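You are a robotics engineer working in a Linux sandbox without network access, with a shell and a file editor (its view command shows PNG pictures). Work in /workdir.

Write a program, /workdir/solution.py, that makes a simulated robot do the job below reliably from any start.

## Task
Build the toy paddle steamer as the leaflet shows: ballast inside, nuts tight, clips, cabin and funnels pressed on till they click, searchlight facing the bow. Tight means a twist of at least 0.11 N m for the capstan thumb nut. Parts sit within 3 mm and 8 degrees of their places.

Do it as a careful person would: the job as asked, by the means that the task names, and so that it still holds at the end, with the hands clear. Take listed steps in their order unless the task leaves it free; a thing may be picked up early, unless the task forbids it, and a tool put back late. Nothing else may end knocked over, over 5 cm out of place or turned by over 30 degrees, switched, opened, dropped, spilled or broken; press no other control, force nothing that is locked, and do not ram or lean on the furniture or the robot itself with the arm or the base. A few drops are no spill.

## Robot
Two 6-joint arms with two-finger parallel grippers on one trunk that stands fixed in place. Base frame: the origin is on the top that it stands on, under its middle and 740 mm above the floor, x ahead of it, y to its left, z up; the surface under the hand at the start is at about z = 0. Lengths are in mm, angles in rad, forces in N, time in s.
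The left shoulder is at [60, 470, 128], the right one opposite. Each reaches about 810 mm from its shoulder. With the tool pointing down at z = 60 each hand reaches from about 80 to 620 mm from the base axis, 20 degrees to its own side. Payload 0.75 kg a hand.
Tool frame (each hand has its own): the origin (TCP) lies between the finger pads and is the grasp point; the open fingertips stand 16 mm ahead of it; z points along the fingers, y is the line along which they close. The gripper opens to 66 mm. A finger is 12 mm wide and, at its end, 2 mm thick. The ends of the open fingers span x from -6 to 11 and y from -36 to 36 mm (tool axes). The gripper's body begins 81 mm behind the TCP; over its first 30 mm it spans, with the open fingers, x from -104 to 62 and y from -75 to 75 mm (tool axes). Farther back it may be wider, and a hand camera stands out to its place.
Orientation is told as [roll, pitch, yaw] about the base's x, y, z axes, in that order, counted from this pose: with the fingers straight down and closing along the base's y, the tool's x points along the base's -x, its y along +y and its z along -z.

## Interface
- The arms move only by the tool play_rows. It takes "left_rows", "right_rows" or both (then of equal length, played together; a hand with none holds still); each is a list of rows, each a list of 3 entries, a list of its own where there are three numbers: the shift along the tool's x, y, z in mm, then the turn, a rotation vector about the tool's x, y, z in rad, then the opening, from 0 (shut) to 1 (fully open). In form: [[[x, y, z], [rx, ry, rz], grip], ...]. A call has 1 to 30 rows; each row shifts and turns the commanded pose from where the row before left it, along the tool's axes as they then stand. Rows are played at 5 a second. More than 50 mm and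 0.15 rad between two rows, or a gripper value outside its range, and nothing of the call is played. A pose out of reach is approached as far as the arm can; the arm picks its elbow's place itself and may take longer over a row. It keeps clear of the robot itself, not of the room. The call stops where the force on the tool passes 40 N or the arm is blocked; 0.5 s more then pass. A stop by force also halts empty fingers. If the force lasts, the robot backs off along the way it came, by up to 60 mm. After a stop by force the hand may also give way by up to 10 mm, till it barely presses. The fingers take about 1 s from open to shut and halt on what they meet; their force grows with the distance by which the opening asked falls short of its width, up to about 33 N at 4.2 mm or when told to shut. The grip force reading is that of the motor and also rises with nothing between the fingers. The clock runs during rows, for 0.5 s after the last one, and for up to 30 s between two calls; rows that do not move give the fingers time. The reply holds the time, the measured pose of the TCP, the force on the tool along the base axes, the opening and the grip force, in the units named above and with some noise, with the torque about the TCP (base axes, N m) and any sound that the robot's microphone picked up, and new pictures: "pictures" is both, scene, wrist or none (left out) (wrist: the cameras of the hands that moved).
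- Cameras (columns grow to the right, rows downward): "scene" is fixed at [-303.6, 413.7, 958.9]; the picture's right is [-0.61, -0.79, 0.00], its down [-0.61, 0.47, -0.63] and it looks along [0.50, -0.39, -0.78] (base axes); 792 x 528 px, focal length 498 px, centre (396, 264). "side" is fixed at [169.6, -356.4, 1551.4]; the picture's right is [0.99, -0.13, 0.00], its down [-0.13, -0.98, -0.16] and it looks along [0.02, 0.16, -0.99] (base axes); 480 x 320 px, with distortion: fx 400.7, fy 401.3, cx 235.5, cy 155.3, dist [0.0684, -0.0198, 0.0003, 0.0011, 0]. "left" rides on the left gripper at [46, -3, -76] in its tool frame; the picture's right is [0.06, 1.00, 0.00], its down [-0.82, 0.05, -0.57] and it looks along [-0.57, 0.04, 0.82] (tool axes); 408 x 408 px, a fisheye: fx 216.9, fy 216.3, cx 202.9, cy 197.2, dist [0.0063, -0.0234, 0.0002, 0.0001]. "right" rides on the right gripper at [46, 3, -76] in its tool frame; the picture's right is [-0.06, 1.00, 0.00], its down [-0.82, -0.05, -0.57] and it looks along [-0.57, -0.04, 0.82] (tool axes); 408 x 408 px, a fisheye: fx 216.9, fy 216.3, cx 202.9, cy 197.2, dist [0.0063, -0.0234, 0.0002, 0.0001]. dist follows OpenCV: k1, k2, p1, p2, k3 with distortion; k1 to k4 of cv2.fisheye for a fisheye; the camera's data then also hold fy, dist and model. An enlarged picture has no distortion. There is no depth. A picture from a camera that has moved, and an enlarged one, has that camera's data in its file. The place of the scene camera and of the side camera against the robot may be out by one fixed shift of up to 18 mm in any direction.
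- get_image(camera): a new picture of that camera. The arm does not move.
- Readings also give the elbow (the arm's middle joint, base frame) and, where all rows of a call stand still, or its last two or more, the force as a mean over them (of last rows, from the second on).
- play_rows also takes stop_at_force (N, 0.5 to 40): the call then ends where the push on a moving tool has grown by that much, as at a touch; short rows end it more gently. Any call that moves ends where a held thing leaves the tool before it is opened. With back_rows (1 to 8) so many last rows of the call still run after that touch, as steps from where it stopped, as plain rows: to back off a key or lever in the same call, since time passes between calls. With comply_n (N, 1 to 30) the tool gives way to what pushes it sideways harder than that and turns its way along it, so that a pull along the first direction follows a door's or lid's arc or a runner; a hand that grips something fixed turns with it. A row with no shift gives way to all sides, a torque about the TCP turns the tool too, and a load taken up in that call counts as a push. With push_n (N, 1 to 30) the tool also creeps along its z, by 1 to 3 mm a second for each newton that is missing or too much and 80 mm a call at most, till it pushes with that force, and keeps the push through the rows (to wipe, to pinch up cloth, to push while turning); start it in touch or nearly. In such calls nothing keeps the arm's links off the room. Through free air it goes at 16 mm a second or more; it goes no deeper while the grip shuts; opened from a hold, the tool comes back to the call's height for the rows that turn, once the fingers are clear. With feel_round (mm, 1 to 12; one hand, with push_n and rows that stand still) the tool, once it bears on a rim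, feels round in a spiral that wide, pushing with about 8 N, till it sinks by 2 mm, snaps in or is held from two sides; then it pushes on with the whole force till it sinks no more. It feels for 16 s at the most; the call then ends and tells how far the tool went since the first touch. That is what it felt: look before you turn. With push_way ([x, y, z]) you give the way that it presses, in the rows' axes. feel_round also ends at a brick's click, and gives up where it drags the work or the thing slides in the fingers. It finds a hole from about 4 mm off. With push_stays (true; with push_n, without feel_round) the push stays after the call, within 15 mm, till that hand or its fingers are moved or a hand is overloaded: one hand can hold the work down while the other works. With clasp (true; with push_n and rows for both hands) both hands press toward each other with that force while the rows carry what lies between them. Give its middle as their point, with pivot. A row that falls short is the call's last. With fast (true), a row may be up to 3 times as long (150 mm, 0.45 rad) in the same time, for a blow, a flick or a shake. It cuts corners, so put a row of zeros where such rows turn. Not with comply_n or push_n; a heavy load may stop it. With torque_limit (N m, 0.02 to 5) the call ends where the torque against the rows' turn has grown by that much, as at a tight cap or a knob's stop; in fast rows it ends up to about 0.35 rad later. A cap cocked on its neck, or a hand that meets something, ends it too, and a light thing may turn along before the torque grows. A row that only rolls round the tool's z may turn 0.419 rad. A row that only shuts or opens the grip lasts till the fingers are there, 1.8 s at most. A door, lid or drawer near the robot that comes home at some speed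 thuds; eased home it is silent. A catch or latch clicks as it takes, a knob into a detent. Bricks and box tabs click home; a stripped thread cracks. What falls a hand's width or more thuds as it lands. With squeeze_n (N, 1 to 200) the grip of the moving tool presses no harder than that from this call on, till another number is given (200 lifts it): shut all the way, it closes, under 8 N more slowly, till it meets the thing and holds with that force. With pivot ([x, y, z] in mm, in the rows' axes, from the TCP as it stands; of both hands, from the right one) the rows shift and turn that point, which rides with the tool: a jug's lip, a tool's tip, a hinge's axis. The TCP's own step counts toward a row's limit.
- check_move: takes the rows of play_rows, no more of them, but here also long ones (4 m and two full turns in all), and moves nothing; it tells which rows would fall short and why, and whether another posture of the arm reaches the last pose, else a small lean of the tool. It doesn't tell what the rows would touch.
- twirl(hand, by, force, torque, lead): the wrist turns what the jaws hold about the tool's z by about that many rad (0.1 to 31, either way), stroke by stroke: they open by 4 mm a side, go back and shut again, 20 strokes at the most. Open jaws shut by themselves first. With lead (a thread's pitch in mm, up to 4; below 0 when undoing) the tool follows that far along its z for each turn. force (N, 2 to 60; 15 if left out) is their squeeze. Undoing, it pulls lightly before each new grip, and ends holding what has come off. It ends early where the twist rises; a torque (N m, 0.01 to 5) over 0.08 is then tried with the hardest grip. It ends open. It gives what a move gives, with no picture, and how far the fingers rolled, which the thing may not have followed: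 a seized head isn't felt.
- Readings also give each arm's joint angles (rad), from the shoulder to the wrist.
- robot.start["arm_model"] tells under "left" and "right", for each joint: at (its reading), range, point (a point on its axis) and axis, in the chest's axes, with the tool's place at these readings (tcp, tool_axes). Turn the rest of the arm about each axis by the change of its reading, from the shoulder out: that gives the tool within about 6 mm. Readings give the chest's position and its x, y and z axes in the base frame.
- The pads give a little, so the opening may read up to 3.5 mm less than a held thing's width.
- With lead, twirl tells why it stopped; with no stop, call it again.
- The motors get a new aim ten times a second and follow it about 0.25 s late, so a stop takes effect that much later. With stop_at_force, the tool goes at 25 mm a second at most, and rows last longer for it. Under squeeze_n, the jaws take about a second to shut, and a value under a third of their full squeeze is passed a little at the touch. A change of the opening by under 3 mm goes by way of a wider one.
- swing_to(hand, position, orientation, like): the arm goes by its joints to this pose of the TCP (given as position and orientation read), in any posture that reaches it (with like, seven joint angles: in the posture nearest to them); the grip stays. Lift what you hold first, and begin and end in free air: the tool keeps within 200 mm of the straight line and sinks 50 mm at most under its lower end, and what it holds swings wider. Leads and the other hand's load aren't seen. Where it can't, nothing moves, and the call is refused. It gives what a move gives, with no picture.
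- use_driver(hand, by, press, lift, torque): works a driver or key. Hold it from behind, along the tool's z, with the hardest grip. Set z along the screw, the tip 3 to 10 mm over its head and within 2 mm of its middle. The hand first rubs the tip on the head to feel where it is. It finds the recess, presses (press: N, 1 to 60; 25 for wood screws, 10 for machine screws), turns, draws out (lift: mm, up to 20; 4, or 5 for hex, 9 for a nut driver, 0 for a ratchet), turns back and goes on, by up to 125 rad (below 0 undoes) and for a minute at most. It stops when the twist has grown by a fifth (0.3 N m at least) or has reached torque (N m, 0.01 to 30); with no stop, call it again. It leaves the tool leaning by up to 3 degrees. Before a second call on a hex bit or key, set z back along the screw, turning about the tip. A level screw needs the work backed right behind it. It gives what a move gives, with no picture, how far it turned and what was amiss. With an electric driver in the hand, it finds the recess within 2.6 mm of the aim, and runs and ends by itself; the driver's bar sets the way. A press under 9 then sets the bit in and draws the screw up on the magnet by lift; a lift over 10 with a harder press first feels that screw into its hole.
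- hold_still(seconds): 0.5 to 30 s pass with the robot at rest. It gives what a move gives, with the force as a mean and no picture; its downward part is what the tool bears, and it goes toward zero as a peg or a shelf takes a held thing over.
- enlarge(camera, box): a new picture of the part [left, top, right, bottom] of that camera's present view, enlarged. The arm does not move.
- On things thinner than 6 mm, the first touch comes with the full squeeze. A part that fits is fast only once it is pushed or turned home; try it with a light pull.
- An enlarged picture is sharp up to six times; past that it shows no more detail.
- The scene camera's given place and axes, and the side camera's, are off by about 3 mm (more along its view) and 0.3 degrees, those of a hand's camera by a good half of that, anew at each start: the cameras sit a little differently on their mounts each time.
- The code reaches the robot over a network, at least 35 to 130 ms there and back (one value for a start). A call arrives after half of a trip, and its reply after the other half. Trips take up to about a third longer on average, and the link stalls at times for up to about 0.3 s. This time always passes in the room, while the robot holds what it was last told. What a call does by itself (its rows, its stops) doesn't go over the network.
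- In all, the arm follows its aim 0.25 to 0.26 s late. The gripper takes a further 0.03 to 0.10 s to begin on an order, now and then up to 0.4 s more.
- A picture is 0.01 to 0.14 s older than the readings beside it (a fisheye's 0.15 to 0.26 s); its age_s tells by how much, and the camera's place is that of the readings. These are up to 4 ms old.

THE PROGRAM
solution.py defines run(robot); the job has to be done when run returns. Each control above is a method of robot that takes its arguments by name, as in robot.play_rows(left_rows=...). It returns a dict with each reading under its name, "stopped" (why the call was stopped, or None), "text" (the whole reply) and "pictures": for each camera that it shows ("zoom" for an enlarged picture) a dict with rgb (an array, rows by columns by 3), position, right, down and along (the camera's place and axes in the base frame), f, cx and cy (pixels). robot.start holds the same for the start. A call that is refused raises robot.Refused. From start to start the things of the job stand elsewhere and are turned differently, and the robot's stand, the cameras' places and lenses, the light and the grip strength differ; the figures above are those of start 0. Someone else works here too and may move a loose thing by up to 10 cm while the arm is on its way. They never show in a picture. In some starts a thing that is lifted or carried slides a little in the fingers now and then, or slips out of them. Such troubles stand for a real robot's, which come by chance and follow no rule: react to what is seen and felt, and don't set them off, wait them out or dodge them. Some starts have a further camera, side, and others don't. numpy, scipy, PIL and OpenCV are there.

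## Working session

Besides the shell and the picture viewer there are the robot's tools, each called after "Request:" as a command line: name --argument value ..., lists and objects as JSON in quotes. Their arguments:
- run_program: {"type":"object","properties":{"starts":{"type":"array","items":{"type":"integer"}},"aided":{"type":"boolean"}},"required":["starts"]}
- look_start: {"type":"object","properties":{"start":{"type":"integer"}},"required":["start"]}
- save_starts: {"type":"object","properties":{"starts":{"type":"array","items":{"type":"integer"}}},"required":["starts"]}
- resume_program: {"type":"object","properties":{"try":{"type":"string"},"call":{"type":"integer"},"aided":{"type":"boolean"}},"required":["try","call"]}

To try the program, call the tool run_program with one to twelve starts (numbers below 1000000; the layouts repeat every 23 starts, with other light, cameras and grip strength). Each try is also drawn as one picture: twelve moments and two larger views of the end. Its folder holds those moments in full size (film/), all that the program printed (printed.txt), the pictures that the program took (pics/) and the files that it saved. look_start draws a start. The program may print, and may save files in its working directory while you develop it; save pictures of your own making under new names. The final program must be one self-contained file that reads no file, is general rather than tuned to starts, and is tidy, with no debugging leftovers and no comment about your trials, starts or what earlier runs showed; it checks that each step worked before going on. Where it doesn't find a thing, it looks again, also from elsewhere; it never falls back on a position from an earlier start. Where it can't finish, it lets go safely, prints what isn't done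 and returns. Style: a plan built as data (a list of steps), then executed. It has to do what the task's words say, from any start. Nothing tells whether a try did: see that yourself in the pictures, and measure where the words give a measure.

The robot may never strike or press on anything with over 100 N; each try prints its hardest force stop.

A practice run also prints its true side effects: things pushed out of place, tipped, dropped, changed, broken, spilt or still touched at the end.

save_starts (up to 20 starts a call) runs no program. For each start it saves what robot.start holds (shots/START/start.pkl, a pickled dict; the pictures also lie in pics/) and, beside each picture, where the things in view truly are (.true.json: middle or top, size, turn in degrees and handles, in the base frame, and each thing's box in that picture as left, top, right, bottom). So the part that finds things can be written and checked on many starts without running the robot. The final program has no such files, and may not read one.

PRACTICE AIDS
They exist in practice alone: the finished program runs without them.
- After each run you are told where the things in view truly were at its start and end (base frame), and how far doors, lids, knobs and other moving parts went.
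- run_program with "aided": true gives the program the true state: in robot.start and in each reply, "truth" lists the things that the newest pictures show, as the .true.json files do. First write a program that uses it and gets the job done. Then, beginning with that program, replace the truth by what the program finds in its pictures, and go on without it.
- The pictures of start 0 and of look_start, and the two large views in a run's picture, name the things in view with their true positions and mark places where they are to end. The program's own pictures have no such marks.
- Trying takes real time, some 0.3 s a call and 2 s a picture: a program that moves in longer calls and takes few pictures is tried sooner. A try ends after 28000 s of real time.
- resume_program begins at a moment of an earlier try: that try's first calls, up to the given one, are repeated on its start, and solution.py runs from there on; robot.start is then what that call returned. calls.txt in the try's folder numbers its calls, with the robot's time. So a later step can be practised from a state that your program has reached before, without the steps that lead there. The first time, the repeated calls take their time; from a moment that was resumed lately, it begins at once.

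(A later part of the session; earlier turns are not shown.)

```bash
cd /workdir; cat src/i_build.py
```

```text
class Builder(Workplace):
    """Takes parts, carries them over and fits them."""

    def __init__(self, robot):
        super().__init__(robot)
        self.fitted = {"hull": self.hull}

    def seat_of(self, step):
        return self.fitted[step.on].T @ step.seat

    # -- choosing grips

    @staticmethod
    def pick_rise(name):
        return max(MESHES[name].points[:, 2].max() - KINDS[name].height + 40, 90 if name == "deck" else 55)

    def pairings(self, name, take, give):
        """The cheapest way to combine costs by lean and yaw of taking a part and of giving it: cost, lean, yaw."""
        kind = KINDS[name]
        period = 2 * PI / kind.order if kind.order and name != "crown" else 1e-4
        alike = np.abs(wrap(kind.yaws[:, None] - kind.yaws, period)) < 0.01
        total = take + np.where(alike, give[:, None], np.inf).min(axis=2)
        lean, yaw = np.unravel_index(np.argmin(total), total.shape)
        return total[lean, yaw], LEANS[lean], kind.yaws[yaw]

    def plan(self, step, things):
        """Which of these parts to take, with which arm and grip, and where to set it down if it has to change hands."""
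        bench, name, rise = self.bench, step.name, self.pick_rise(step.name)
        give = {arm: bench.grasp_costs(arm, name, lifted(self.seat_of(step), 2), step.depth + 25, things) for arm in self.arms}
        if step.finish == "screw":
            for costs in give.values():
                costs[1:] = np.inf
        take = {(thing, arm): bench.grasp_costs(arm, name, thing.T, rise, [thing]) for thing in things for arm in self.arms}
        ways = [(*self.pairings(name, costs, give[arm]), thing, arm, None) for (thing, arm), costs in take.items()]
        best = min(ways, key=lambda way: way[0])
        detour = 8.0 + 6 * (name in ("mast", "funnel", "deck"))
        last = min(self.arms, key=lambda arm: give[arm].min())
        (thing, first), costs = min(take.items(), key=lambda item: item[1].min())
        if best[0] > costs.min() + give[last].min() + detour:
            for poses in bench.relay_spots(thing, (first, last)):
                for T in poses:
                    there = {arm: bench.grasp_costs(arm, name, T, rise, [thing]) for arm in {first, last}}
                    cost, lean, turn = self.pairings(name, costs, there[first])
                    ways.append((cost + self.pairings(name, there[last], give[last])[0] + detour, lean, turn, thing, first, T))
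                best = min(ways, key=lambda way: way[0])
                if best[0] < costs.min() + give[last].min() + detour + 3:
                    break
        cost, lean, yaw, thing, arm, relay = best
        log("plan", name=name, cost=cost, lean=lean / DEG, yaw=yaw / DEG, side=arm.side, at=thing.T[:3, 3], relay=None if relay is None else relay[:3, 3])  # dev
        if cost > 150:
            raise Trouble(f"no grip on the {name} has room")
        return thing, arm, grasp_pose(name, yaw, lean), relay

    def best_seat(self, seat, rise):
        """Of the look-alike poses on a seat, the turn at which the held part is best let down."""
        turns = variants(self.held.name)
        tools = lifted(seat, 2) @ turns @ inv(self.in_hand)
        costs = self.bench.costs(self.holder, tools, roomy_opening(self.held.name), rise)
        if costs.min() > 150:
            raise Trouble(f"the {self.held.name} cannot be brought there as it is held")
        return turns[np.argmin(costs)]

    # -- taking and setting down

    def take(self, step):
        """Pick up a part for this step. Returns where it has to be set down, if it has to."""
        if not self.bench.likeliest(step.name):
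            self.find_again(step.name)
        things = self.bench.likeliest(step.name)
        if not things:
            raise Trouble(f"no {step.name} has been found")
        for _ in range(4):
            thing, arm, grasp, relay = self.plan(step, things)
            planned, arm.opening = thing.T, 1.0
            self.travel(arm, arm.chain.solve(lifted(planned @ grasp, self.pick_rise(step.name))))
            self.locate(arm, thing)
            change = gap(planned, thing.T)
            if norm(change[:3]) < 8 and norm(change[3:]) < 5 * DEG:
                break
            things = [thing]
        arm.opening = roomy_opening(step.name) / FULL_OPENING
        arm.settle(lifted(thing.T @ grasp, self.pick_rise(step.name) - 25), within=2.5, speed=120, tries=2)
        arm.settle(lifted(thing.T @ grasp, 6), within=2.0, speed=80, tries=2)
        close = arm.look(apply(thing.T, thing.mesh.points))
        found = self.refine(close, step.name, thing.T, close.fingers + self.bench.screens([thing]))
        log("close", view=close, name=step.name, T=found.T, score=found.score, moved=gap(thing.T, found.T), tool=arm.tool)  # dev
        if found.score < 0.4:
            arm.rise(self.pick_rise(step.name))
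            raise Missing(thing)
        thing.T = found.T
        arm.settle(thing.T @ grasp, within=1.0)
        before = arm.tool  # dev
        arm.grip(0)
        in_hand = inv(arm.tool) @ thing.T
        log("grip", name=step.name, width=arm.width, miss=gap(thing.T @ grasp, before), shift=gap(before, arm.tool), text=arm.reply["text"][:0])  # dev
        if abs(arm.width - KINDS[step.name].width + 1) > 4.5:
            self.let_go(arm, self.pick_rise(step.name))
            raise Missing(thing)
        in_hand[1, 3] -= apply(in_hand, [KINDS[step.name].x, 0, KINDS[step.name].height])[1]
        self.held, self.holder, self.in_hand = thing, arm, in_hand
        self.bench.things.remove(thing)
        arm.rise(40)
        self.check_hold()
        return relay

    def let_go(self, arm, rise, opening=FULL_OPENING):
        arm.ease()
        arm.grip(opening)
        self.held = self.holder = None
        arm.rise(rise)

    def set_down(self, spot):
        arm, thing = self.holder, self.held
        spot = spot @ self.best_seat(spot, 40)
        self.travel(arm, arm.chain.solve(lifted(spot, 40) @ inv(self.in_hand)))
        self.see_held(arm.look(apply(arm.tool @ self.in_hand, thing.mesh.points)))
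        arm.settle(lifted(spot, 7) @ inv(self.in_hand), within=2.0)
        self.check_hold()
        foot = (arm.tool @ self.in_hand)[:3, 3]
        arm.dip(foot, foot[2] - spot[2, 3] + 5)
        log("down", name=thing.name, z=(arm.tool @ self.in_hand)[2, 3] - spot[2, 3])  # dev
        thing.T = levelled(arm.tool @ self.in_hand, spot[2, 3])
        self.bench.things.append(thing)
        self.let_go(arm, self.pick_rise(thing.name), min(roomy_opening(thing.name) + 6, FULL_OPENING))

    def put_aside(self):
        """Set the held part down on the nearest free place."""
        arm, tools = self.holder, variants(self.held.name) @ inv(self.in_hand)
        self.held.T = arm.tool @ self.in_hand
        spots = [T for poses in self.bench.relay_spots(self.held, [arm]) for T in poses]
        if not spots:
            raise Trouble(f"there is no free place for the {self.held.name}")
        costs = [self.bench.costs(arm, lifted(T, 2) @ tools, roomy_opening(self.held.name), 40).min() for T in spots]
        self.set_down(spots[np.argmin(costs)])

    # -- fitting

    def approach(self, step):
        """Carry the held part over its seat, wherever the boat now stands. Returns its pose where they will meet."""
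        arm, rise = self.holder, step.depth + 25
        for _ in range(4):
            seat = self.seat_of(step)
            turn = self.best_seat(seat, rise)
            seen = step.name == "deck" and self.peek_at_boat(arm, lifted(seat @ turn, rise) @ inv(self.in_hand))
            self.travel(arm, arm.chain.solve(lifted(self.seat_of(step) @ turn, rise) @ inv(self.in_hand)))
            if not (seen if step.name == "deck" else self.see_boat(arm)):
                self.find_boat()
            elif norm(gap(seat, self.seat_of(step))[:3]) < 10:
                return self.seat_of(step) @ turn @ at(z=step.depth), turn
        raise Trouble("the boat cannot be made out from above")

    def see_mouth(self, step, mouth, turn, spread):
        """Measure the held part and the one it goes on in one picture. Returns the better pose where they will meet."""
        arm, mesh = self.holder, self.held.mesh
        view = arm.look(np.r_[apply(arm.tool @ self.in_hand, mesh.points), apply(lifted(mouth, -step.depth), mesh.points)], 8)
        self.see_held(view)
        parents = [self.fitted[step.on]] + [self.fitted.get("deck")] * (step.finish == "screw")
        back = inv(parents[0].place @ step.seat @ turn @ at(z=step.depth))
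        tilt = 2.5 if step.on == "mast" else 0.3
        fit = Fit([view], [(parent.mesh, back @ parent.place) for parent in parents], mouth, firmness(spread, 0.5, tilt, 0.7),
                  screens=view.fingers + self.held_body() + self.bench.screens(parents), reach=(2.5 * spread, 1.5, 1, 0.6, 0.4))
        log("mouth", view=view, name=parents[0].name, T=fit.T @ back @ parents[0].place, support=fit.support, seen=fit.seen, moved=gap(mouth, fit.T), held=self.held_body()[0][1], hname=self.held.name)  # dev
        return fit.T if fit.support > 0.4 else mouth

    def trim(self, mouth):
        """Correct the wrist until the part, let down by the shoulder, would meet the mouth squarely."""
        arm = self.holder
        arm.relax()
        for _ in range(6):
            part = arm.tool @ self.in_hand
            miss = gap(part, mouth)
            miss[:3] += arm.way_down(part[:3, 3])[0] * miss[2]
            if norm(miss[:2]) < 0.4 and abs(miss[5]) * self.held.mesh.radius < 0.45:
                break
            arm.nudge(part[:3, 3], 0.85 * miss[[0, 1, 5]])
        log("trim", tries=_, miss=miss * [1, 1, 1, 57.3, 57.3, 57.3], above=part[2, 3] - mouth[2, 3])  # dev

    def sunk(self, mouth):
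        """How far the held part has gone in."""
        self.check_hold()
        return mouth[2, 3] - (self.holder.tool @ self.in_hand)[2, 3]

    def clicked(self):
        return "snap" in self.holder.heard or "click" in self.holder.heard

    def enter(self, step, mouth):
        """Start the held part on its peg or in its hole. Returns whether it went in."""
        arm, bite, hover = self.holder, min(step.depth, 8), max(-self.sunk(mouth), 0)
        point, play = mouth[:3, 3], min(2.5 / self.held.mesh.radius, 0.15)
        for action in (lambda: arm.dip(point + hover * UP, hover + bite + 2, hover + 2), lambda: arm.wiggle(point, play),
                       lambda: arm.press(point, 2.0) or arm.wiggle(point, play)):
            action()
            miss = gap(mouth, arm.tool @ self.in_hand)  # dev
            log("dip", name=step.name, miss=np.r_[miss[:3] @ levelled(arm.tool @ pose(axes=DOWNWARD))[:3, :3], miss[3:] / DEG], view=arm.look(apply(mouth, self.held.mesh.points), 10))  # dev
            if self.sunk(mouth) > bite / 2 or self.clicked() or step.name == "ballast":
                return True
        return False

    def push_home(self, step, mouth):
        """Bring the started part down to its seat. Returns whether it got there."""
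        arm, left = self.holder, step.depth - self.sunk(mouth)
        if left > 4 and step.finish != "screw" and not self.clicked():
            arm.line(pose((arm.tool @ self.in_hand)[:3, 3] - left * UP, mouth[:3, :3]) @ inv(self.in_hand), speed=40, free=False)
        for newtons in (8, 14, 20, 26) if step.finish == "click" else (2, 4):
            point = apply(arm.tool @ self.in_hand, [0, 0, KINDS[step.name].height])
            arm.press(point, 3 if self.clicked() else newtons)
            left = step.depth - self.sunk(mouth)
            log("press", newtons=newtons, left=left, force=arm.force, heard=arm.heard)  # dev
            if self.clicked() or step.finish == "screw" or (step.finish == "lay" and left < 3):
                return True
            if newtons > 8 or step.finish == "lay":
                arm.wiggle(point, min(1.0 / self.held.mesh.radius, 0.08))
        return self.clicked() or (step.finish == "lay" and self.sunk(mouth) > min(step.depth / 2, step.depth - 3))

    def fit(self, step):
        """Fit the held part, trying round about if it lands on a rim, and let go of it."""
        arm, thing = self.holder, self.held
        for x, y in SEARCH:
            mouth, turn = self.approach(step)
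            mouth = self.see_mouth(step, mouth, turn, 1.5)
            arm.settle(lifted(levelled(mouth), 5) @ inv(self.in_hand), within=1.8)
            self.check_hold()
            mouth, arm.heard = levelled(self.see_mouth(step, mouth, turn, 0.8)), ""
            self.trim(pose(mouth[:3, 3] + levelled(arm.tool @ pose(axes=DOWNWARD))[:3, :3] @ [x, y, 0], mouth[:3, :3]))
            if self.enter(step, mouth) and self.push_home(step, mouth):
                break
            arm.ease()
            arm.rise(self.sunk(mouth) + 20)
        else:
            raise Trouble(f"the {step.name} does not go on")
        place = self.fitted[step.on].place @ step.seat
        thing.place = nearest_variant(step.name, place @ turn, place)
        thing.T = self.hull.T @ thing.place
        self.bench.things.append(thing)
        self.fitted[step.label] = thing
        if step.finish == "screw":
            self.held = self.holder = None
        else:
            self.let_go(arm, self.pick_rise(step.name) - 15, roomy_opening(step.name))
        return arm

    # -- screwing

    def regrip(self, arm, nut, height, squeeze):
        """Open, turn the wrist back, and grip the nut squarely where it now stands, so high above its seat."""
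        arm.ease()
        arm.grip(roomy_opening("nut"))
        self.move_boat(pose(np.r_[arm.tool[:2, 3] - nut.T[:2, 3], 0]) @ self.hull.T)
        arm.roll(-STROKE - arm.aim[5])
        self.see_boat(arm)
        guess = lifted(nut.T, height)
        view = arm.look(apply(guess, nut.mesh.points), 10)
        fit = max((Fit([view], alone(nut.mesh), guess @ at(x, y), firmness(3, 0.4, 0.3, 10), screens=view.fingers, reach=(2, 1.2, 0.8, 0.5))
                   for x, y in np.r_[[[0, 0]], circle(2, 6)]), key=lambda fit: fit.support)
        log("nut", view=view, name="nut", T=fit.T, support=fit.support, moved=gap(guess, fit.T)[:3], tool=arm.tool)  # dev
        foot = (fit.T if fit.support > 0.6 else guess)[:3, 3]
        arm.settle(at(*foot, yaw_of(arm.tool @ pose(axes=DOWNWARD))) @ grasp_pose("nut", 0, 0), within=1.0)
        arm.grip(0, squeeze_n=squeeze)
        if abs(arm.width - KINDS["nut"].width + 1) > 4.5:
            raise Missing(nut)

    def screw_down(self, arm, nut):
        """Run a nut down in light strokes, which slip once it is seated; then tighten it, pressing the boat down."""
        idle, twists = [], []
        for stroke in range(LIGHT_STROKES):
            self.regrip(arm, nut, max(THREAD_LENGTH - stroke * STROKE / PI * PITCH, 0.5), 6)
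            arm.dip(arm.tool[:3, 3], 1.0, rest=1)
            arm.roll(STROKE - arm.aim[5])
            idle.append(arm.twist)
            log("stroke", twist=arm.twist, z=arm.tool[2, 3], width=arm.width)  # dev
        friction = np.median(idle[:-2])
        for _ in range(6):
            self.regrip(arm, nut, 0.5, 24)
            arm.press(arm.tool[:3, 3], 10)
            while arm.aim[5] < STROKE:
                arm.roll(0.08 if twists and twists[-1] > 0.06 else 0.2, rest=1)
                twists.append(arm.twist - friction)
                if len(twists) > 2 and np.mean(twists[-3:]) > TIGHT:
                    log("tight", friction=friction, twists=twists, z=arm.tool[2, 3], heard=arm.heard)  # dev
                    return
            log("loose", friction=friction, twists=twists, z=arm.tool[2, 3])  # dev
        raise Trouble("the nut does not get tight")

    def tighten(self, arm, nut):
        try:
            self.screw_down(arm, nut)
        finally:
            arm.ease()
            arm.grip(roomy_opening("nut"), squeeze_n=200)
            arm.rise(self.pick_rise("nut") - 15)

    # -- checking and carrying on

    def sight_seat(self, arm, thing):
        """Whether a fitted part shows at its place, and the thing that the picture shows there."""
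        self.see_boat(arm)
        view = arm.look(apply(thing.T, thing.mesh.points), 12)
        screens = view.fingers + self.bench.screens([thing])
        fit = Fit([view], alone(thing.mesh), thing.T, firmness(2, 3, 3, 5), screens=screens, reach=(4, 2.5, 1.5, 1, 0.6))
        shift, turn = apply(fit.T, thing.mesh.middle) - thing.middle, gap(thing.T, fit.T)[3:]
        sight = unit(thing.middle - view.T[:3, 3])
        paint, _ = paint_match(view, thing.mesh, fit.T, screens)
        log("seat", view=view, name=thing.name, T=fit.T, support=fit.support, paint=paint, across=norm(np.cross(shift, sight)), along=shift @ sight, turn=turn / DEG)  # dev
        shown = fit.support > 0.55 and paint > 0.3
        return (shown and norm(np.cross(shift, sight)) < 2.5 and abs(shift @ sight) < 8 and norm(turn) < 8 * DEG), fit.T

    def check_seat(self, arm, step):
        """See that the part sits, from a second side too if in doubt. If it does not, it counts as loose again."""
        thing = self.fitted[step.label]
        arm.grip(FULL_OPENING)
        seated, T = self.sight_seat(arm, thing)
        for _ in range(2):
            options, leans = self.bench.viewpoints(arm, thing.middle, 170, (0, 20, -20))
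            if not seated and len(options):
                self.travel(arm, options[np.argmin(np.abs(np.abs(options[:, 5] - arm.q[5]) - 2) - leans)])
                seated, T = self.sight_seat(arm, thing)
        if not seated and step.finish == "lay":
            del self.fitted[step.label]
            thing.T, thing.place = T, None
            raise Trouble(f"the {step.label} does not sit")

    def recover(self, step, trouble):
        """After a mishap, get back to empty hands and a known place of the part."""
        log("trouble", what=repr(trouble))  # dev
        if isinstance(trouble, Missing):
            self.bench.things.remove(trouble.thing)
            self.fitted.pop(step.label, None)
            self.find_again(step.name, trouble.thing.middle)
        elif self.held:
            arm = self.holder
            arm.ease()
            where = apply(arm.tool @ self.in_hand, self.held.mesh.middle)
            arm.rise(30)
            try:
                self.check_hold()
                self.put_aside()
            except Lost:
                self.let_go(arm, 20)
                self.find_again(step.name, where)
        else:
            for arm in self.arms:
                if arm.tool[2, 3] < 200:
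                    arm.rise(30)

    def do(self, step):
        """Carry out a step of the plan, beginning anew after a mishap."""
        for _ in range(8):
            try:
                relay = self.take(step)
                if relay is not None:
                    self.set_down(relay)
                    continue
                arm = self.fit(step)
                if step.finish == "screw":
                    self.tighten(arm, self.fitted[step.label])
                return self.check_seat(arm, step)
            except Trouble as trouble:
                if step.label in self.fitted and not isinstance(trouble, Missing):
                    raise
                self.recover(step, trouble)
        raise Trouble(f"the {step.label} cannot be brought to its place")
```

```bash
cd /workdir; cat src/j_plan.py; cat src/d_arm.py
```

```text
# ---------------------------------------------------------------- the leaflet

SEARCH = [(0, 0), (0.9, 0), (-0.9, 0), (0, 0.8), (0, -0.8), (1.7, 0), (-1.7, 0)]   # mm along the tool's x and y
PITCH, THREAD_LENGTH = 1.0, 6.7   # mm that a nut sinks in a turn, and in all
STROKE, LIGHT_STROKES = 2.7, 8    # the wrist turns a nut from minus to plus this many rad, so many times
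TIGHT = 0.16                      # N m; the leaflet asks for 0.11

# Each part goes on an earlier one: its seat in that one's frame, how deep they engage, and how it is made fast.
Step = collections.namedtuple("Step", "label name on seat depth finish")
PLAN = [
    Step("paddle wheel", "paddle wheel", "hull", at(-135.5, 0, 7), 11, "lay"),
    Step("ballast", "ballast", "hull", at(15, 0, 8), 4, "lay"),
    Step("port clip", "clip", "hull", at(-135.5, 47, 31.3), 11.3, "click"),
    Step("starboard clip", "clip", "hull", at(-135.5, -47, 31.3), 11.3, "click"),
    Step("deck", "deck", "hull", at(39, 0, 40), 17.4, "lay"),
    Step("port life ring", "life ring", "deck", at(-109, 35, 4), 11.8, "lay"),
    Step("starboard life ring", "life ring", "deck", at(-109, -35, 4), 11.8, "lay"),
    Step("stern nut", "nut", "hull", at(-68.2, 0, 44), 13.6, "screw"),
    Step("bow nut", "nut", "hull", at(98.3, 0, 44), 13.6, "screw"),
    Step("cabin", "cabin", "deck", at(-28.8, 0, 4), 11, "click"),
    Step("port funnel", "funnel", "cabin", at(36, 17, 34), 12, "click"),
    Step("starboard funnel", "funnel", "cabin", at(36, -17, 34), 12, "click"),
    Step("wheelhouse", "wheelhouse", "cabin", at(-28, 0, 34), 8, "lay"),
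    Step("port crown", "crown", "port funnel", at(z=66), 9, "lay"),
    Step("starboard crown", "crown", "starboard funnel", at(z=66), 9, "lay"),
    Step("roof", "roof", "wheelhouse", at(z=22), 6, "lay"),
    Step("mast", "mast", "deck", at(107, 0, 4), 17, "lay"),
    Step("searchlight", "searchlight", "roof", at(z=11), 10, "click"),
    Step("basket", "basket", "mast", at(z=50), 54, "lay"),
    Step("pennant", "pennant", "mast", at(z=82), 22, "lay"),
]


# ---------------------------------------------------------------- arms

STIFFNESS = np.array([160.0, 200.0, 400.0, 58.0, 145.0, 14.0]) * 1000   # N mm per rad, joint by joint
SLACK = np.array([1.8, 16.0, 6.0, 1.5, 2.2, 2.0]) / 1000                # half of each joint's friction band, rad
OFFSET_SPREAD = np.array([1.0, 2.0, 2.0, 3.0, 3.0, 3.0]) * DEG          # how far the joints may be from their readings
FULL_OPENING = 66.0


class Trouble(Exception):
    """A step cannot go on as planned."""


class Lost(Trouble):
    """The part has left the fingers."""


def turned(axis, angles):
    c, s = np.cos(angles), np.sin(angles)
    R = np.zeros(np.shape(angles) + (3, 3))
    i, j = (axis + 1) % 3, (axis + 2) % 3
    R[..., axis, axis], R[..., i, i], R[..., j, j], R[..., j, i], R[..., i, j] = 1, c, c, s, -s
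    return R


class Chain:
    """Base turn, two links and a roll-pitch-roll wrist. All joints at zero point straight up."""

    def __init__(self, model, chest, tool):
        used = [i for i, axis in enumerate(model["axis"]) if norm(np.array(axis)) > 0.5]
        points = apply(chest, np.array(model["point"])[used])
        self.shoulder = points[1]
        self.upper, self.fore = norm(points[2] - points[1]), norm(points[4] - points[2])
        self.hand = norm(apply(chest, model["tcp"]) - points[4])
        rest = np.array(model["at"])[used]
        signs = np.sign(np.sum(self.jacobian(self.solve(tool))[3:].T * np.array(model["axis"])[used], axis=1))
        q = self.solve(tool, signs * rest)
        limits = q[:, None] + signs[:, None] * (np.array(model["range"])[used] - rest[:, None])
        self.low, self.high = limits.min(axis=1), limits.max(axis=1)
        self.joints = lambda readings: q + signs * (np.array(readings)[used] - rest)

    def frames(self, q):
        """Each joint's axes after its turn, and the elbow, wrist and tool points."""
        axes = [turned(2, q[..., 0])]
        for i, axis in enumerate((1, 1, 2, 1, 2), 1):
            axes.append(axes[-1] @ turned(axis, q[..., i]))
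        elbow = self.shoulder + self.upper * axes[1][..., 2]
        wrist = elbow + self.fore * axes[2][..., 2]
        return axes, elbow, wrist, wrist + self.hand * axes[5][..., 2]

    def forward(self, q):
        axes, _, _, tip = self.frames(q)
        T = np.zeros(q.shape[:-1] + (4, 4))
        T[..., :3, :3], T[..., :3, 3], T[..., 3, 3] = axes[5], tip, 1
        return T

    def jacobian(self, q, point=None):
        axes, elbow, wrist, tip = self.frames(q)
        spins = np.array([R[:, k] for R, k in zip(axes, (2, 1, 1, 2, 1, 2))])
        pivots = np.array([self.shoulder, self.shoulder, elbow, wrist, wrist, wrist])
        return np.c_[np.cross(spins, (tip if point is None else point) - pivots), spins].T

    def solve(self, T, near=None):
        """Joint angles for tool poses, elbow up; not a number where they are out of reach."""
        w = T[..., :3, 3] - self.hand * T[..., :3, 2] - self.shoulder
        cosine = (np.sum(w ** 2, axis=-1) - self.upper ** 2 - self.fore ** 2) / (2 * self.upper * self.fore)
        bend = np.where(np.abs(cosine) < 1, np.arccos(np.clip(cosine, -1, 1)), np.nan)
        turn = np.arctan2(w[..., 1], w[..., 0])
        lean = (np.arctan2(np.hypot(w[..., 0], w[..., 1]), w[..., 2])
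                - np.arctan2(self.fore * np.sin(bend), self.upper + self.fore * cosine))
        R = np.swapaxes(turned(2, turn) @ turned(1, lean + bend), -1, -2) @ T[..., :3, :3]
        q = np.stack([turn, lean, bend, np.arctan2(R[..., 1, 2], R[..., 0, 2]),
                      np.arccos(np.clip(R[..., 2, 2], -1, 1)), np.arctan2(R[..., 2, 1], -R[..., 2, 0])], axis=-1)
        return q if near is None else near + wrap(q - near)

    def room(self, q):
        """How far the joints are from their limits and from stretched postures, in rad; below 0 if beyond."""
        room = np.minimum(q - np.maximum(self.low, [-2.1, -9, 0.3, -1.6, 0.2, -9]),
                          np.minimum(self.high, [2.1, 9, 9, 1.6, 9, 9]) - q).min(axis=-1)
        return np.nan_to_num(room, nan=-1.0)

    def elbow_corners(self, q):
        """Two points at the upper arm's far end, which stands out behind the elbow."""
        axes, elbow, _, _ = self.frames(q)
        return elbow[..., None, :] + np.array([[-59, 25, -12], [-59, -25, -12]]) @ np.swapaxes(axes[1], -1, -2)


def between(A, B, count):
    """Poses along the straight way from A to B, without A."""
    step = gap(A, B)
    return np.array([nudged(A, step * k / count) for k in range(1, count + 1)])


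class Arm:
    """One arm. Poses and joint angles are the true ones as far as the offsets are known."""

    def __init__(self, robot, side):
        self.robot, self.side, start = robot, side, robot.start
        chest = pose(start["chest position"], np.array(start["chest axes"]).T)
        self.chain = Chain(start["arm_model"][side], chest, self.told_pose(start))
        self.lens = View(start["pictures"][side])
        self.told_mount = inv(self.told_pose(start)) @ self.lens.T
        self.mount = self.told_mount.copy()
        self.offsets = np.zeros(6)
        self.opening, self.heard, self.wood = 1.0, "", None
        self.read(start)
        self.forget_aim()

    def told_pose(self, reply):
        axes = Rotation.from_euler("xyz", reply[self.side + "_orientation"]).as_matrix() @ DOWNWARD
        return pose(reply[self.side + "_position"], axes)

    def read(self, reply):
        angles = self.chain.joints(reply[self.side + "_joint angles"])
        solved = self.chain.solve(self.told_pose(reply), angles)
        self.told = solved if np.all(np.abs(solved - angles) < 0.05) else angles
        self.width = reply[self.side + "_gripper_width"]
        self.force = np.array(reply.get(self.side + "_mean force", reply[self.side + "_force"]))
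        self.twist, self.reply = -self.told_pose(reply)[:3, 2] @ reply[self.side + "_wrist_torque"], reply
        self.listen(reply)
        trace(self)  # dev

    def listen(self, reply):
        self.heard += "".join(line for line in reply.get("text", "").splitlines() if line.startswith("heard"))
        return reply

    @property
    def q(self):
        return self.told + self.offsets

    @property
    def tool(self):
        return self.chain.forward(self.q)

    def wound_up(self):
        """How far the motors' aim lies beyond the first three joints, from the force they report."""
        wrist = self.chain.frames(self.told)[2]
        return -self.chain.jacobian(self.told, wrist)[:3].T @ self.force / STIFFNESS

    def forget_aim(self):
        """After a stop the motors' aim is no longer the one sent: reckon it anew."""
        self.aim = self.told + self.wound_up()
        self.edges = np.array([-SLACK, SLACK])
        self.heading = np.zeros(6)

    def send(self, aims, rest=1, **options):
        """Play the motors' aims, one a row where the row limits allow it. Returns why it stopped, if it did."""
        rows, before = [], self.chain.forward(self.aim)
        for T in self.chain.forward(np.array(aims)):
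            step = gap(before, T)
            count = int(max(norm(step[:3]) / 49, norm(step[3:]) / 0.147)) + 1
            for after in between(before, T, count):
                row = inv(before) @ after
                rows.append([row[:3, 3].tolist(), rotvec(row).tolist(), self.opening])
                before = after
        return self.play(rows, aims[-1], rest, **options)

    def roll(self, angle, pace=0.41, rest=2, **options):
        """Turn the last joint alone, by at most the pace a row."""
        count = int(abs(angle) / pace) + 1
        self.heading[5] = np.sign(angle)
        rows = [[[0, 0, 0], [0, 0, angle / count], self.opening]] * count
        return self.play(rows, self.aim + angle * np.eye(6)[5], rest, **options)

    def play(self, rows, aim, rest, **options):
        rows, self.aim = rows + [[[0, 0, 0], [0, 0, 0], self.opening]] * rest, np.array(aim)
        for first in range(0, len(rows), 30):
            self.read(self.robot.play_rows(**{self.side + "_rows": rows[first:first + 30]}, **options))
            if self.reply["stopped"]:
                self.forget_aim()
                return self.reply["stopped"]
        if np.any(np.abs(self.aim - self.told - self.wound_up()) > 0.15):
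            self.forget_aim()
        return None

    def follow(self, path, rest=1, free=True):
        """Go along joint angles, always aiming past them by the friction that is in the way."""
        path, start = np.array(path) - self.offsets, self.told
        heading, lead, aims, turns = self.heading, self.aim - self.told, [], np.zeros(6, bool)
        moving = np.zeros(6, bool)
        for before, after in zip([start, *path], path):
            ahead = (after if len(path) > 12 else path[-1]) - before
            now = np.abs(ahead) > 0.0003
            turns = np.where(now, np.sign(ahead) != heading, turns) | (turns & (len(path) <= 12))
            heading = np.where(now, np.sign(ahead), heading)
            lead = np.where(now, np.where(heading > 0, self.edges[1], self.edges[0]), lead)
            moving |= now
            if not aims and turns.any():
                aims.append(start + lead)
            aims.append(after + lead)
        self.heading = heading
        stopped = self.send(aims, rest)
        if free and not stopped and self.heading.any():
            self.learn_friction(moving, turns & (np.abs(path[-1] - start) < 0.06))
        return stopped

    def learn_friction(self, moved, turned_back):
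        """A joint that has just moved rests at one edge of its friction band."""
        for j in np.flatnonzero(moved):
            this = int(self.heading[j] > 0)
            change = self.aim[j] - self.told[j] - self.edges[this, j]
            width = self.edges[1, j] - self.edges[0, j] + self.heading[j] * change * turned_back[j]
            self.edges[this, j] += change
            self.edges[1 - this, j] = self.edges[this, j] - self.heading[j] * np.clip(width, 0.6 * SLACK[j], 3 * SLACK[j])

    def line(self, T, speed=150.0, rest=2, free=True):
        step = gap(self.tool, T)
        count = int(max(norm(step[:3]), 300 * norm(step[3:])) / (0.2 * speed)) + 1
        path = self.chain.solve(between(self.tool, T, count), self.q)
        if self.chain.room(path[-1]) < -0.1 or np.isnan(path).any():
            raise Trouble("a pose is out of reach")
        return self.follow(path, rest, free)

    def settle(self, T, within=1.2, speed=60.0, tries=3):
        """Bring the tool to a pose, correcting until the readings agree."""
        for _ in range(tries):
            if self.line(T, speed, rest=3):
                raise Trouble("the arm was stopped on its way")
            miss = gap(self.tool, T)
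            if max(norm(miss[:3]), 80 * norm(miss[3:])) < within:
                break

    def rise(self, height):
        """Go straight up, or by the shoulder where the arm cannot."""
        try:
            self.line(lifted(self.tool, height), speed=80)
        except Trouble:
            self.dip(self.tool[:3, 3], -height)

    def wrist_turn(self, point, step):
        """The turns of the wrist's joints that shift a point of the tool in x and y and turn the tool about z."""
        return np.r_[0, 0, 0, np.linalg.solve(self.chain.jacobian(self.q, point)[[0, 1, 5], 3:], step)]

    def nudge(self, point, step):
        """A fine correction by the wrist alone, whose joints have the least friction."""
        return self.follow([self.q + self.wrist_turn(point, step)], rest=3)

    def relax(self):
        """Take the aim of the shoulder and elbow into the middle of their friction, where they do not creep."""
        middle = self.told + self.edges.mean(axis=0)
        self.send([self.aim + (middle - self.aim) * [0, 1, 0.5, 0, 0, 0]], rest=2)

    def way_down(self, point):
        """How a point of the tool moves per mm that it sinks when the shoulder alone turns, and that turn."""
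        swing = self.chain.jacobian(self.q, point)[:3, 1]
        return swing / -swing[2], -1 / swing[2]

    def dip(self, point, depth, straight_after=np.inf, rest=3):
        """Lower or raise a point of the tool by the shoulder alone: with the other joints at rest it strays least.

        Past a given depth the wrist makes up for the shoulder's arc.
        """
        way, turn = self.way_down(point)
        sunk = np.linspace(0, depth, int(abs(depth) / 4) + 2)
        aims = self.aim + np.maximum(sunk - straight_after, 0)[:, None] * self.wrist_turn(point, [-way[0], -way[1], 0])
        aims[:, 1] = self.told[1] + self.edges[int(depth > 0), 1] + sunk * turn
        self.heading[1] = np.sign(depth)
        return self.send(aims, rest)

    def wiggle(self, point, angle):
        """Turn to and fro about the upright through a point, so that a part bearing on a rim can slide in."""
        turn = self.wrist_turn(point, [0, 0, angle])
        self.heading = np.zeros(6)
        return self.send([self.aim + share * turn for share in (0.5, 1, 1, 0, -1, -1, 0, 0.6, 0, -0.3, 0)], rest=3)

    def pressing(self, point, force):
        """The motors' aim at which the tool, resting as it is, pushes with a force at a point."""
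        lead = self.chain.jacobian(self.q, point)[:3].T @ force / STIFFNESS
        return self.told + self.edges.mean(axis=0) + lead + np.clip(lead, -SLACK, SLACK)

    def press(self, point, newtons, rest=3):
        self.heading = np.zeros(6)
        return self.send(np.linspace(self.aim, self.pressing(point, -newtons * UP), 5)[1:], rest)

    def ease(self):
        """Stop pushing, and stay."""
        self.heading = np.zeros(6)
        self.send(np.linspace(self.aim, self.told + self.edges.mean(axis=0), 3)[1:])

    def grip(self, width, **options):
        self.opening = float(np.clip(width / FULL_OPENING, 0, 1))
        self.send([self.aim], **options)

    def camera(self, q=None):
        return self.chain.forward(self.q if q is None else q) @ self.mount

    def fingers(self):
        return [(mesh, self.tool @ at(y=side * self.width / 2)) for mesh, side in zip(FINGERS, (1, -1))]

    def links(self):
        """Rough bodies of the whole arm, which hide the table from the fixed camera."""
        axes, elbow, _, tip = self.chain.frames(self.q)
        origins = self.chain.shoulder, self.chain.shoulder, elbow, tip
        return [(mesh, pose(origin, axes[k])) for mesh, origin, k in zip(LINKS, origins, (0, 1, 2, 5))]

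    def placed(self, picture):
        view = View(picture, self.wood)
        view.told = self.chain.solve(view.T @ inv(self.told_mount), self.told)
        if not np.all(np.abs(view.told - self.told) < 0.05):
            view.told = self.told
        view.T, view.fingers = self.camera(view.told + self.offsets), self.fingers()
        return view

    def look(self, points=None, margin=6.0):
        """A picture of the hand's camera: the whole of it, or enlarged round some points."""
        self.lens.T = self.camera()
        box = None if points is None else self.lens.box(points, margin)
        if box is None or box[2] - box[0] > 0.75 * self.lens.size[0]:
            return self.placed(self.listen(self.robot.get_image(camera=self.side))["pictures"][self.side])
        return self.placed(self.listen(self.robot.enlarge(camera=self.side, box=box))["pictures"]["zoom"])
```

```bash
cd /workdir; cat src/h_job.py; cat src/g_survey.py
```

```text
# ---------------------------------------------------------------- the job

class Missing(Trouble):
    """A thing is not where it was last seen."""

    def __init__(self, thing):
        super().__init__(f"the {thing.name} is not where it was")
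        self.thing = thing


def levelled(T, z=None):
    return at(T[0, 3], T[1, 3], T[2, 3] if z is None else z, yaw_of(T))


def nearest_variant(name, T, like):
    """Pose T, turned to the one of its look-alike yaws that is nearest to another pose's."""
    order, turn = KINDS[name].order, yaw_of(inv(T) @ like)
    return T @ at(yaw=turn - wrap(turn, 2 * PI / order) if order else turn)


class Workplace:
    """The robot at its bench: moves the arms about and keeps track of the things."""

    def __init__(self, robot):
        self.robot, self.bench = robot, Bench()
        self.arms = [Arm(robot, side) for side in ("left", "right")]
        self.scene_shift, self.hull = np.zeros(3), Thing("hull", at())
        self.hull.place = at()
        self.held, self.holder, self.in_hand = None, None, None

    # -- moving

    def parking(self, arm):
        return arm.chain.solve(pose(arm.chain.shoulder * [1, 1, 0] + [240, -10 * np.sign(arm.chain.shoulder[1]), 280], DOWNWARD))

    def park(self, arm):
        if np.abs(arm.q - self.parking(arm)).max() > 0.15:
            self.drive(arm, self.parking(arm))

    def load(self):
        """Balls in the tool's frame that cover the held part."""
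        return np.c_[apply(self.in_hand, self.held.mesh.spots[:80]), np.full(80, 2.0)]

    def drive(self, arm, q):
        if arm.chain.room(q) < -0.05:
            raise Trouble("a pose is out of reach")
        stopped = arm.follow(self.bench.route(arm, q, self.load() if self.holder is arm else None), rest=2)
        self.check_hold()
        if stopped:
            raise Trouble(f"the {arm.side} arm was stopped: {stopped}")

    def travel(self, arm, q):
        for other in self.arms:
            if other is not arm:
                self.park(other)
        self.drive(arm, q)

    def check_hold(self):
        if self.held and self.holder.width < KINDS[self.held.name].width - 6.5:
            raise Lost(f"the {self.held.name} slipped out of the fingers")

    # -- seeing

    def scene_view(self):
        """The table as the fixed camera sees it, pieced together from enlargements."""
        for arm in self.arms:
            self.park(arm)
        whole = View(self.robot.get_image(camera="scene")["pictures"]["scene"])
        pixels = whole.project(TABLE[4:-12:4, 8:-8:4].reshape(-1, 3) + 20 * UP)
        rgb, (width, height) = cv2.resize(whole.rgb, None, fx=4, fy=4, interpolation=cv2.INTER_CUBIC), whole.size
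        for i, j in np.unique(pixels[whole.shows(pixels)] // (whole.size // 4), axis=0).astype(int):
            box = np.array([i, j, i + 1, j + 1]) * np.tile(whole.size // 4, 2)
            zoom = self.robot.enlarge(camera="scene", box=box.tolist())["pictures"]["zoom"]
            rgb[j * height:(j + 1) * height, i * width:(i + 1) * width] = zoom["rgb"]
        view = View({**zoom, "rgb": rgb, "cx": zoom["cx"] + i * width, "cy": zoom["cy"] + j * height})
        view.T[:3, 3] += self.scene_shift
        view.fingers = [(POLE, at())] + [link for arm in self.arms for link in arm.links()]
        view.balance()
        return view

    def spot_hull(self, scene):
        """The bare hull's pose as the fixed camera sees it."""
        for hull in hunt(scene, "hull", [], scene.fingers, (np.array([300, 0]), 260)):
            return Fit([scene.crop(hull.middle, 210).shrunk(1.5)], alone(hull.mesh), hull.T, firmness(20, 12, 0.3, 3),
                       screens=scene.fingers, reach=(8, 5, 3, 2, 1.5)).T
        raise Trouble("the hull is not in sight")

    def survey(self):
        """Find the hull and calibrate the arms on it, anew if it was moved meanwhile; then find the parts."""
        scene = self.scene_view()
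        seen = self.spot_hull(scene)
        self.bench.things = [self.hull] + hunt(scene, "leaflet", [], scene.fingers, (np.array([600, 0]), 220))[:1]
        for _ in range(3):
            self.hull.T, before = levelled(seen, 0), seen
            calibrated = self.calibrate()
            scene = self.scene_view()
            seen = self.spot_hull(scene)
            log("hull", moved=gap(before, seen), calibrated=calibrated)  # dev
            if calibrated and norm(gap(before, seen)[:2]) < 4 and abs(gap(before, seen)[5]) < DEG:
                break
        else:
            raise Trouble("the hands' cameras do not make out the hull")
        self.scene_shift = self.hull.T[:3, 3] - seen[:3, 3]
        scene.T[:3, 3] += self.scene_shift
        self.bench.things = [self.hull]
        for name, middle in (("leaflet", (600, 0)), ("hull tray", (330, 330)), ("fittings tray", (330, -370))):
            self.bench.things += hunt(scene, name, self.bench.things, scene.fingers, region=(np.array(middle), 200))[:1]
        for thing in self.bench.things:
            thing.T, thing.score = levelled(thing.T, 0), 1.0
        for tray in self.bench.named("fittings tray"):
            self.bench.walls = tray.T[:2, 3] + ALCOVE
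        self.bench.search(scene, scene.fingers)
        self.bench.mark_bare(scene, scene.fingers)
        log("scene", view=scene.shrunk(2), things=self.bench.things)  # dev
        self.sweep(self.bench.unexplained(12, 4))
        self.bench.mark_clutter()

    def calibrate(self):
        """Look at the hull from varied postures of each arm. Returns whether enough of the pictures were of use."""
        calibration = Calibration(self.arms, self.hull)
        for arm in self.arms:
            arm.offsets = np.zeros(6)
        for arm in self.arms:
            towards = unit((arm.chain.shoulder - self.hull.T[:3, 3]) * [1, 1, 0])
            options, leans = (np.concatenate(v) for v in zip(*[
                self.bench.viewpoints(arm, self.hull.T[:3, 3] + 40 * UP + shift * towards, 230) for shift in (10, 60)]))
            chosen = [options[np.argmin(norm(options - arm.q) + 5 * leans)]]
            while len(chosen) < 8:
                apart = norm((options[:, None] - np.array(chosen)) * [1, 1, 1, 1, 1, 0.45]).min(axis=1)
                chosen.append(options[np.argmax(apart)])
            woods = []
            for q in chosen[:1] + sorted(chosen[1:5], key=lambda q: q[5]) + chosen[5:]:
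                self.travel(arm, q)
                view = arm.look()
                if calibration.add(arm, view):
                    woods.append(view.balance())
                log("calibrate", view=view, side=arm.side, T=self.hull.T, offsets=arm.offsets / DEG, good=len(woods))  # dev
                if len(woods) == 5:
                    break
            if len(woods) < 3:
                return False
            arm.wood = np.median(woods, axis=0)
        return True

    def inspect(self, point, radius=115, names=None):
        """Look down on a place with a hand's camera and search it for parts."""
        options = []
        for arm in self.arms:
            for distance in (290, 240):
                for q, lean in zip(*self.bench.viewpoints(arm, point, distance)):
                    options.append((3 * lean + 0.15 * norm(q - arm.q) + (distance < 290) + 0.001 * norm(point - arm.chain.shoulder),
                                    arm.side, tuple(q), arm))
        if not options:
            return
        *_, q, arm = min(options)
        self.travel(arm, np.array(q))
        view = arm.look(point[None], radius)
        self.bench.search(view, view.fingers, (point, 1.4 * radius), names)
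        self.bench.mark_bare(view, view.fingers)
        log("inspect", view=view, side=arm.side, point=point, things=self.bench.things)  # dev

    def sweep(self, cells, until_found=None):
        """Inspect those of these cells that were not seen bare and the parts in doubt, or all until a part is found."""
        reach = np.min([norm(TABLE[..., :2] - arm.chain.shoulder[:2]) for arm in self.arms], axis=0)
        cells = cells & (reach < 700) & (self.bench.to_walls(TABLE) > 40) & (self.bench.to_posts(TABLE) > 10)
        for leaflet in self.bench.named("leaflet"):
            local = apply(inv(leaflet.T), TABLE)
            cells &= (local[..., 0] < -5) | (np.abs(local[..., 1]) > 220)
        done = np.zeros_like(cells)
        for _ in range(40):
            todo = cells if until_found else cells & ~self.bench.bare
            todo = cv2.morphologyEx(todo.astype(np.uint8), cv2.MORPH_OPEN, np.ones((4, 4))) > 0
            for thing in self.bench.loose():
                todo |= (norm(TABLE[..., :2] - thing.middle[:2]) < 40) & (thing.score < SURE) & (thing.name in self.bench.wanted())
            todo = (todo & ~done).astype(np.float32)
            if not todo.any() or (until_found and until_found not in self.bench.wanted()):
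                break
            worth = cv2.GaussianBlur(todo, (0, 0), 12) ** 0.3 - np.min(
                [norm(TABLE - arm.tool[:3, 3]) + 400 * (np.abs(arm.q - self.parking(arm)).max() < 0.15) for arm in self.arms], axis=0) / 2000
            point = TABLE.reshape(-1, 3)[np.argmax(np.where(cv2.GaussianBlur(todo, (0, 0), 8) > 0.002, worth, -9))]
            point = TABLE[(todo > 0) & (norm(TABLE - point) < max(110, norm(TABLE[todo > 0] - point).min() + 20))].mean(axis=0)
            self.inspect(point)
            done |= norm(TABLE - point) < 112

    def refine(self, view, name, T, screens):
        """A loose part's pose from a close picture: it stands level on its floor unless the picture shows otherwise."""
        mesh, reach = MESHES[name], (4, 2.5, 1.5, 0.8, 0.5)
        floor = floor_level(T[:3, 3], self.bench.things)
        perched = KINDS[name].perch and T[2, 3] > floor + KINDS[name].perch / 2
        fit = Fit([view], alone(mesh), T, firmness(10, 0.8, 0.4, 10), levelled(T, floor + perched * KINDS[name].perch), screens, reach)
        if fit.support < 0.9:
            free = Fit([view], alone(mesh), T, firmness(10, 3, 8, 10), screens=screens, reach=reach)
            if free.support > fit.support + 0.08 and apply(free.T, mesh.points)[:, 2].min() > floor - 4:
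                fit = free
        paint, _ = paint_match(view, mesh, fit.T, screens)
        return Thing(name, fit.T, min(fit.support, fit.all_round, 1.0) * (0.4 + 0.6 * paint))

    def locate(self, arm, thing, margin=25):
        """Measure a loose part's pose with a hand's camera."""
        view = arm.look(apply(thing.T, thing.mesh.points), margin)
        others = [other for other in self.bench.things if other is not thing and other.score >= SURE]
        screens = view.fingers + self.bench.screens([thing])
        guesses = [thing] + hunt(view, thing.name, others, view.fingers, (thing.middle, margin + 10))[:2]
        best = max((self.refine(view, thing.name, guess.T, screens) for guess in guesses), key=lambda found: found.score)
        log("locate", view=view, name=thing.name, T=best.T, score=best.score, moved=gap(thing.T, nearest_variant(thing.name, best.T, thing.T)))  # dev
        if best.score < 0.5:
            raise Missing(thing)
        thing.T, thing.score = nearest_variant(thing.name, best.T, thing.T), max(best.score, thing.score, SURE)

    def find_again(self, name, near=None):
        """Search for a kind of part: near a point, then with the fixed camera, then all over the table."""
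        if near is not None:
            self.inspect(near * [1, 1, 0], 135, [name])
        if name in self.bench.wanted():
            scene = self.scene_view()
            self.bench.search(scene, scene.fingers, names=[name])
        if name in self.bench.wanted() and not self.bench.likeliest(name):
            self.sweep(np.ones_like(self.bench.bare), name)

    def held_body(self):
        return [(self.held.mesh, self.holder.tool @ self.in_hand)] if self.held else []

    def see_held(self, view):
        """Measure how the part sits in the fingers; it may have slid."""
        arm, mesh = self.holder, self.held.mesh
        T = arm.tool @ self.in_hand
        pads = arm.tool @ at(3, 0, FINGER_LENGTH - KINDS[self.held.name].deep)
        fits = [Fit([view], alone(mesh), T, firmness_in(pads, T[:3, 3], spreads), screens=view.fingers, reach=reach)
                for spreads, reach in (((0.7, 0.4, 0.5, 0.7, 1.0, 1.5), (1.5, 1, 0.6, 0.4)),
                                       ((5, 0.5, 5, 1.5, 12, 5), (7, 5, 3, 2, 1, 0.6, 0.4)))]
        fit = fits[int(fits[1].support > fits[0].support + 0.08)]
        log("held", view=view, name=self.held.name, T=fit.T, support=[f.support for f in fits], seen=fit.seen, tool=arm.tool, moved=gap(self.in_hand, inv(arm.tool) @ fit.T))  # dev
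        if fit.support > 0.4:
            self.in_hand = inv(arm.tool) @ fit.T
        return fit.support

    def move_boat(self, T):
        for thing in self.bench.things:
            if thing.place is not None:
                thing.T = T @ thing.place

    def match_boat(self, view, T, reach=(5, 3, 2, 1.2, 0.8)):
        """Fit the boat, as far as it is built, to a picture: how well it is borne out, and its pose."""
        aboard = [thing for thing in self.bench.things if thing.place is not None]
        base = [(thing.mesh, thing.place) for thing in aboard if thing.name in ("hull", "deck", "cabin")]
        screens = [(thing.mesh, T @ thing.place) for thing in aboard if thing.name not in ("hull", "deck", "cabin")]
        screens += view.fingers + self.held_body() + self.bench.screens(aboard)
        fit = Fit([view], base, T, firmness(8, 2, 0.35, 2), levelled(T, 0), screens, reach, 600)
        return fit.support * min(fit.seen / 60, 1.0), fit.T

    def see_boat(self, arm):
        """Follow the boat, which slides easily, with a hand's camera. Returns whether it was made out."""
        view = arm.look()
        best, T = self.match_boat(view, self.hull.T)
        for shift, turn in ((6, 3 * DEG), (14, 7 * DEG)):
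            if best < 0.7:
                tried = [self.match_boat(view, self.hull.T @ at(x, y, 0, yaw)) for x, y in circle(shift, 6) for yaw in (-turn, 0, turn)]
                best, T = max([(best, T)] + [(support - 0.08, T) for support, T in tried], key=lambda item: item[0])
        log("boat", view=view, T=T, support=best, moved=gap(self.hull.T, T), things=[t for t in self.bench.things if t.place is not None])  # dev
        if best > 0.5:
            self.move_boat(T)
        return best > 0.5

    def find_boat(self):
        """Search for the boat with the fixed camera."""
        scene = self.scene_view()
        guesses = [self.hull] + hunt(scene, "hull", [], scene.fingers, (self.hull.middle, 160))
        best, T = max((self.match_boat(scene.crop(guess.middle, 210).shrunk(1.5), guess.T, (8, 5, 3, 2, 1.5)) for guess in guesses),
                      key=lambda item: item[0])
        log("findboat", support=best, moved=gap(self.hull.T, T))  # dev
        if best < 0.45:
            raise Trouble("the boat is not in sight")
        self.move_boat(levelled(T, 0))

    def peek_at_boat(self, arm, over):
        """Measure the boat's pose from both sides of a tool pose from which the held part hides it."""
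        sightings = []
        for side in (1, -1):
            for aside, rise in ((100, 5), (100, 30), (80, 45)):
                T = lifted(over, rise) @ at(y=side * aside)
                q = arm.chain.solve(T)
                if arm.chain.room(q) > 0.05 and self.bench.margins(T, np.r_[hand_balls(FULL_OPENING), self.load()]).min() > 15:
                    self.travel(arm, q)
                    if self.see_boat(arm):
                        sightings.append(self.hull.T)
                    break
        if sightings:
            self.move_boat(nudged(sightings[0], gap(sightings[0], sightings[-1]) / 2))
        return bool(sightings)


# ---------------------------------------------------------------- survey and calibration

class Calibration:
    """The arms' joint offsets and the hull's pose that best explain what the hands' cameras saw of the hull."""

    def __init__(self, arms, hull):
        self.arms, self.hull, self.guess = arms, hull, hull.T
        self.sightings, self.unknowns = [], np.zeros(6 * len(arms) + 3)
        self.mounts = {arm: firmness(1.5, 1.5, 0.15, 0.15) for arm in arms}

    def fit_mount(self, arm, view):
        """Where the camera sits on the hand, from the open fingertips in its picture."""
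        tips = [(mesh, inv(arm.mount) @ at(y=side * FULL_OPENING / 2)) for mesh, side in zip(FINGERTIPS, (1, -1))]
        view = copy.copy(view)
        view.T = arm.mount
        fit = Fit([view], tips, arm.mount, self.mounts[arm], reach=(4, 3, 2, 1, 0.7))
        if fit.support > 0.8:
            arm.mount = arm.mount @ inv(fit.T) @ arm.mount
            self.mounts[arm] = self.mounts[arm] + fit.information * 0.2

    def add(self, arm, view):
        """Take in a picture of the hull, if the hull shows clearly in it."""
        self.fit_mount(arm, view)
        view.T = arm.camera(view.told + arm.offsets)
        view.balance()
        rated = []
        for spread in (0, 4, 8):
            for x, y in circle(spread * DEG, 1 + 2 * spread):
                start = view.T @ pose(axes=rot([x, y, 0])) @ inv(view.T) @ self.hull.T
                fit = Fit([view], alone(self.hull.mesh), start, firmness(40, 20, 6, 10), screens=view.fingers,
                          reach=(14, 10, 7, 5, 3, 2, 1.5), count=250)
                paint, share = paint_match(view, self.hull.mesh, fit.T, view.fingers)
                rated.append((min(fit.support, paint + 0.2) * (share > 0.3 and fit.seen >= 100), fit))
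            score, fit = max(rated, key=lambda item: item[0])
            if score > 0.8:
                break
        log("sighting", score=score, support=fit.support, paint=paint_match(view, self.hull.mesh, fit.T, view.fingers), spread=spread)  # dev
        if score < 0.7:
            return False
        lever = np.linalg.inv(np.eye(6) + np.pad(np.cross(np.eye(3), view.T[:3, 3] - fit.T[:3, 3]), ((0, 3), (3, 0))))
        spread = 3 * lever @ np.linalg.inv(fit.information + firmness(40, 20, 6, 10)) @ lever.T
        spread += np.linalg.inv(firmness(0.5, 0.5, 0.15, 0.15))
        self.sightings.append((arm, view.told, inv(fit.T) @ view.T, np.linalg.inv(np.linalg.cholesky(spread))))
        self.solve()
        if np.any(np.abs(arm.offsets) > 4 * OFFSET_SPREAD):
            self.sightings.pop()
            self.solve()
            return False
        return True

    def misses(self, unknowns):
        hull = nudged(self.guess, np.r_[unknowns[-3:-1], 0, 0, 0, unknowns[-1]])
        offsets = dict(zip(self.arms, unknowns[:-3].reshape(-1, 6)))
        misses = [weigh @ gap(hull @ camera, arm.camera(told + offsets[arm])) for arm, told, camera, weigh in self.sightings]
        misses = [miss / (1 + np.mean(miss ** 2) / 9) ** 0.25 for miss in misses]
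        return np.concatenate(misses + [unknowns / np.r_[np.tile(OFFSET_SPREAD, len(self.arms)), 12, 12, 0.5 * DEG]])

    def solve(self):
        self.unknowns = least_squares(self.misses, self.unknowns, x_scale="jac").x
        self.hull.T = nudged(self.guess, np.r_[self.unknowns[-3:-1], 0, 0, 0, self.unknowns[-1]])
        for arm, offsets in zip(self.arms, self.unknowns[:-3].reshape(-1, 6)):
            arm.offsets = offsets
```

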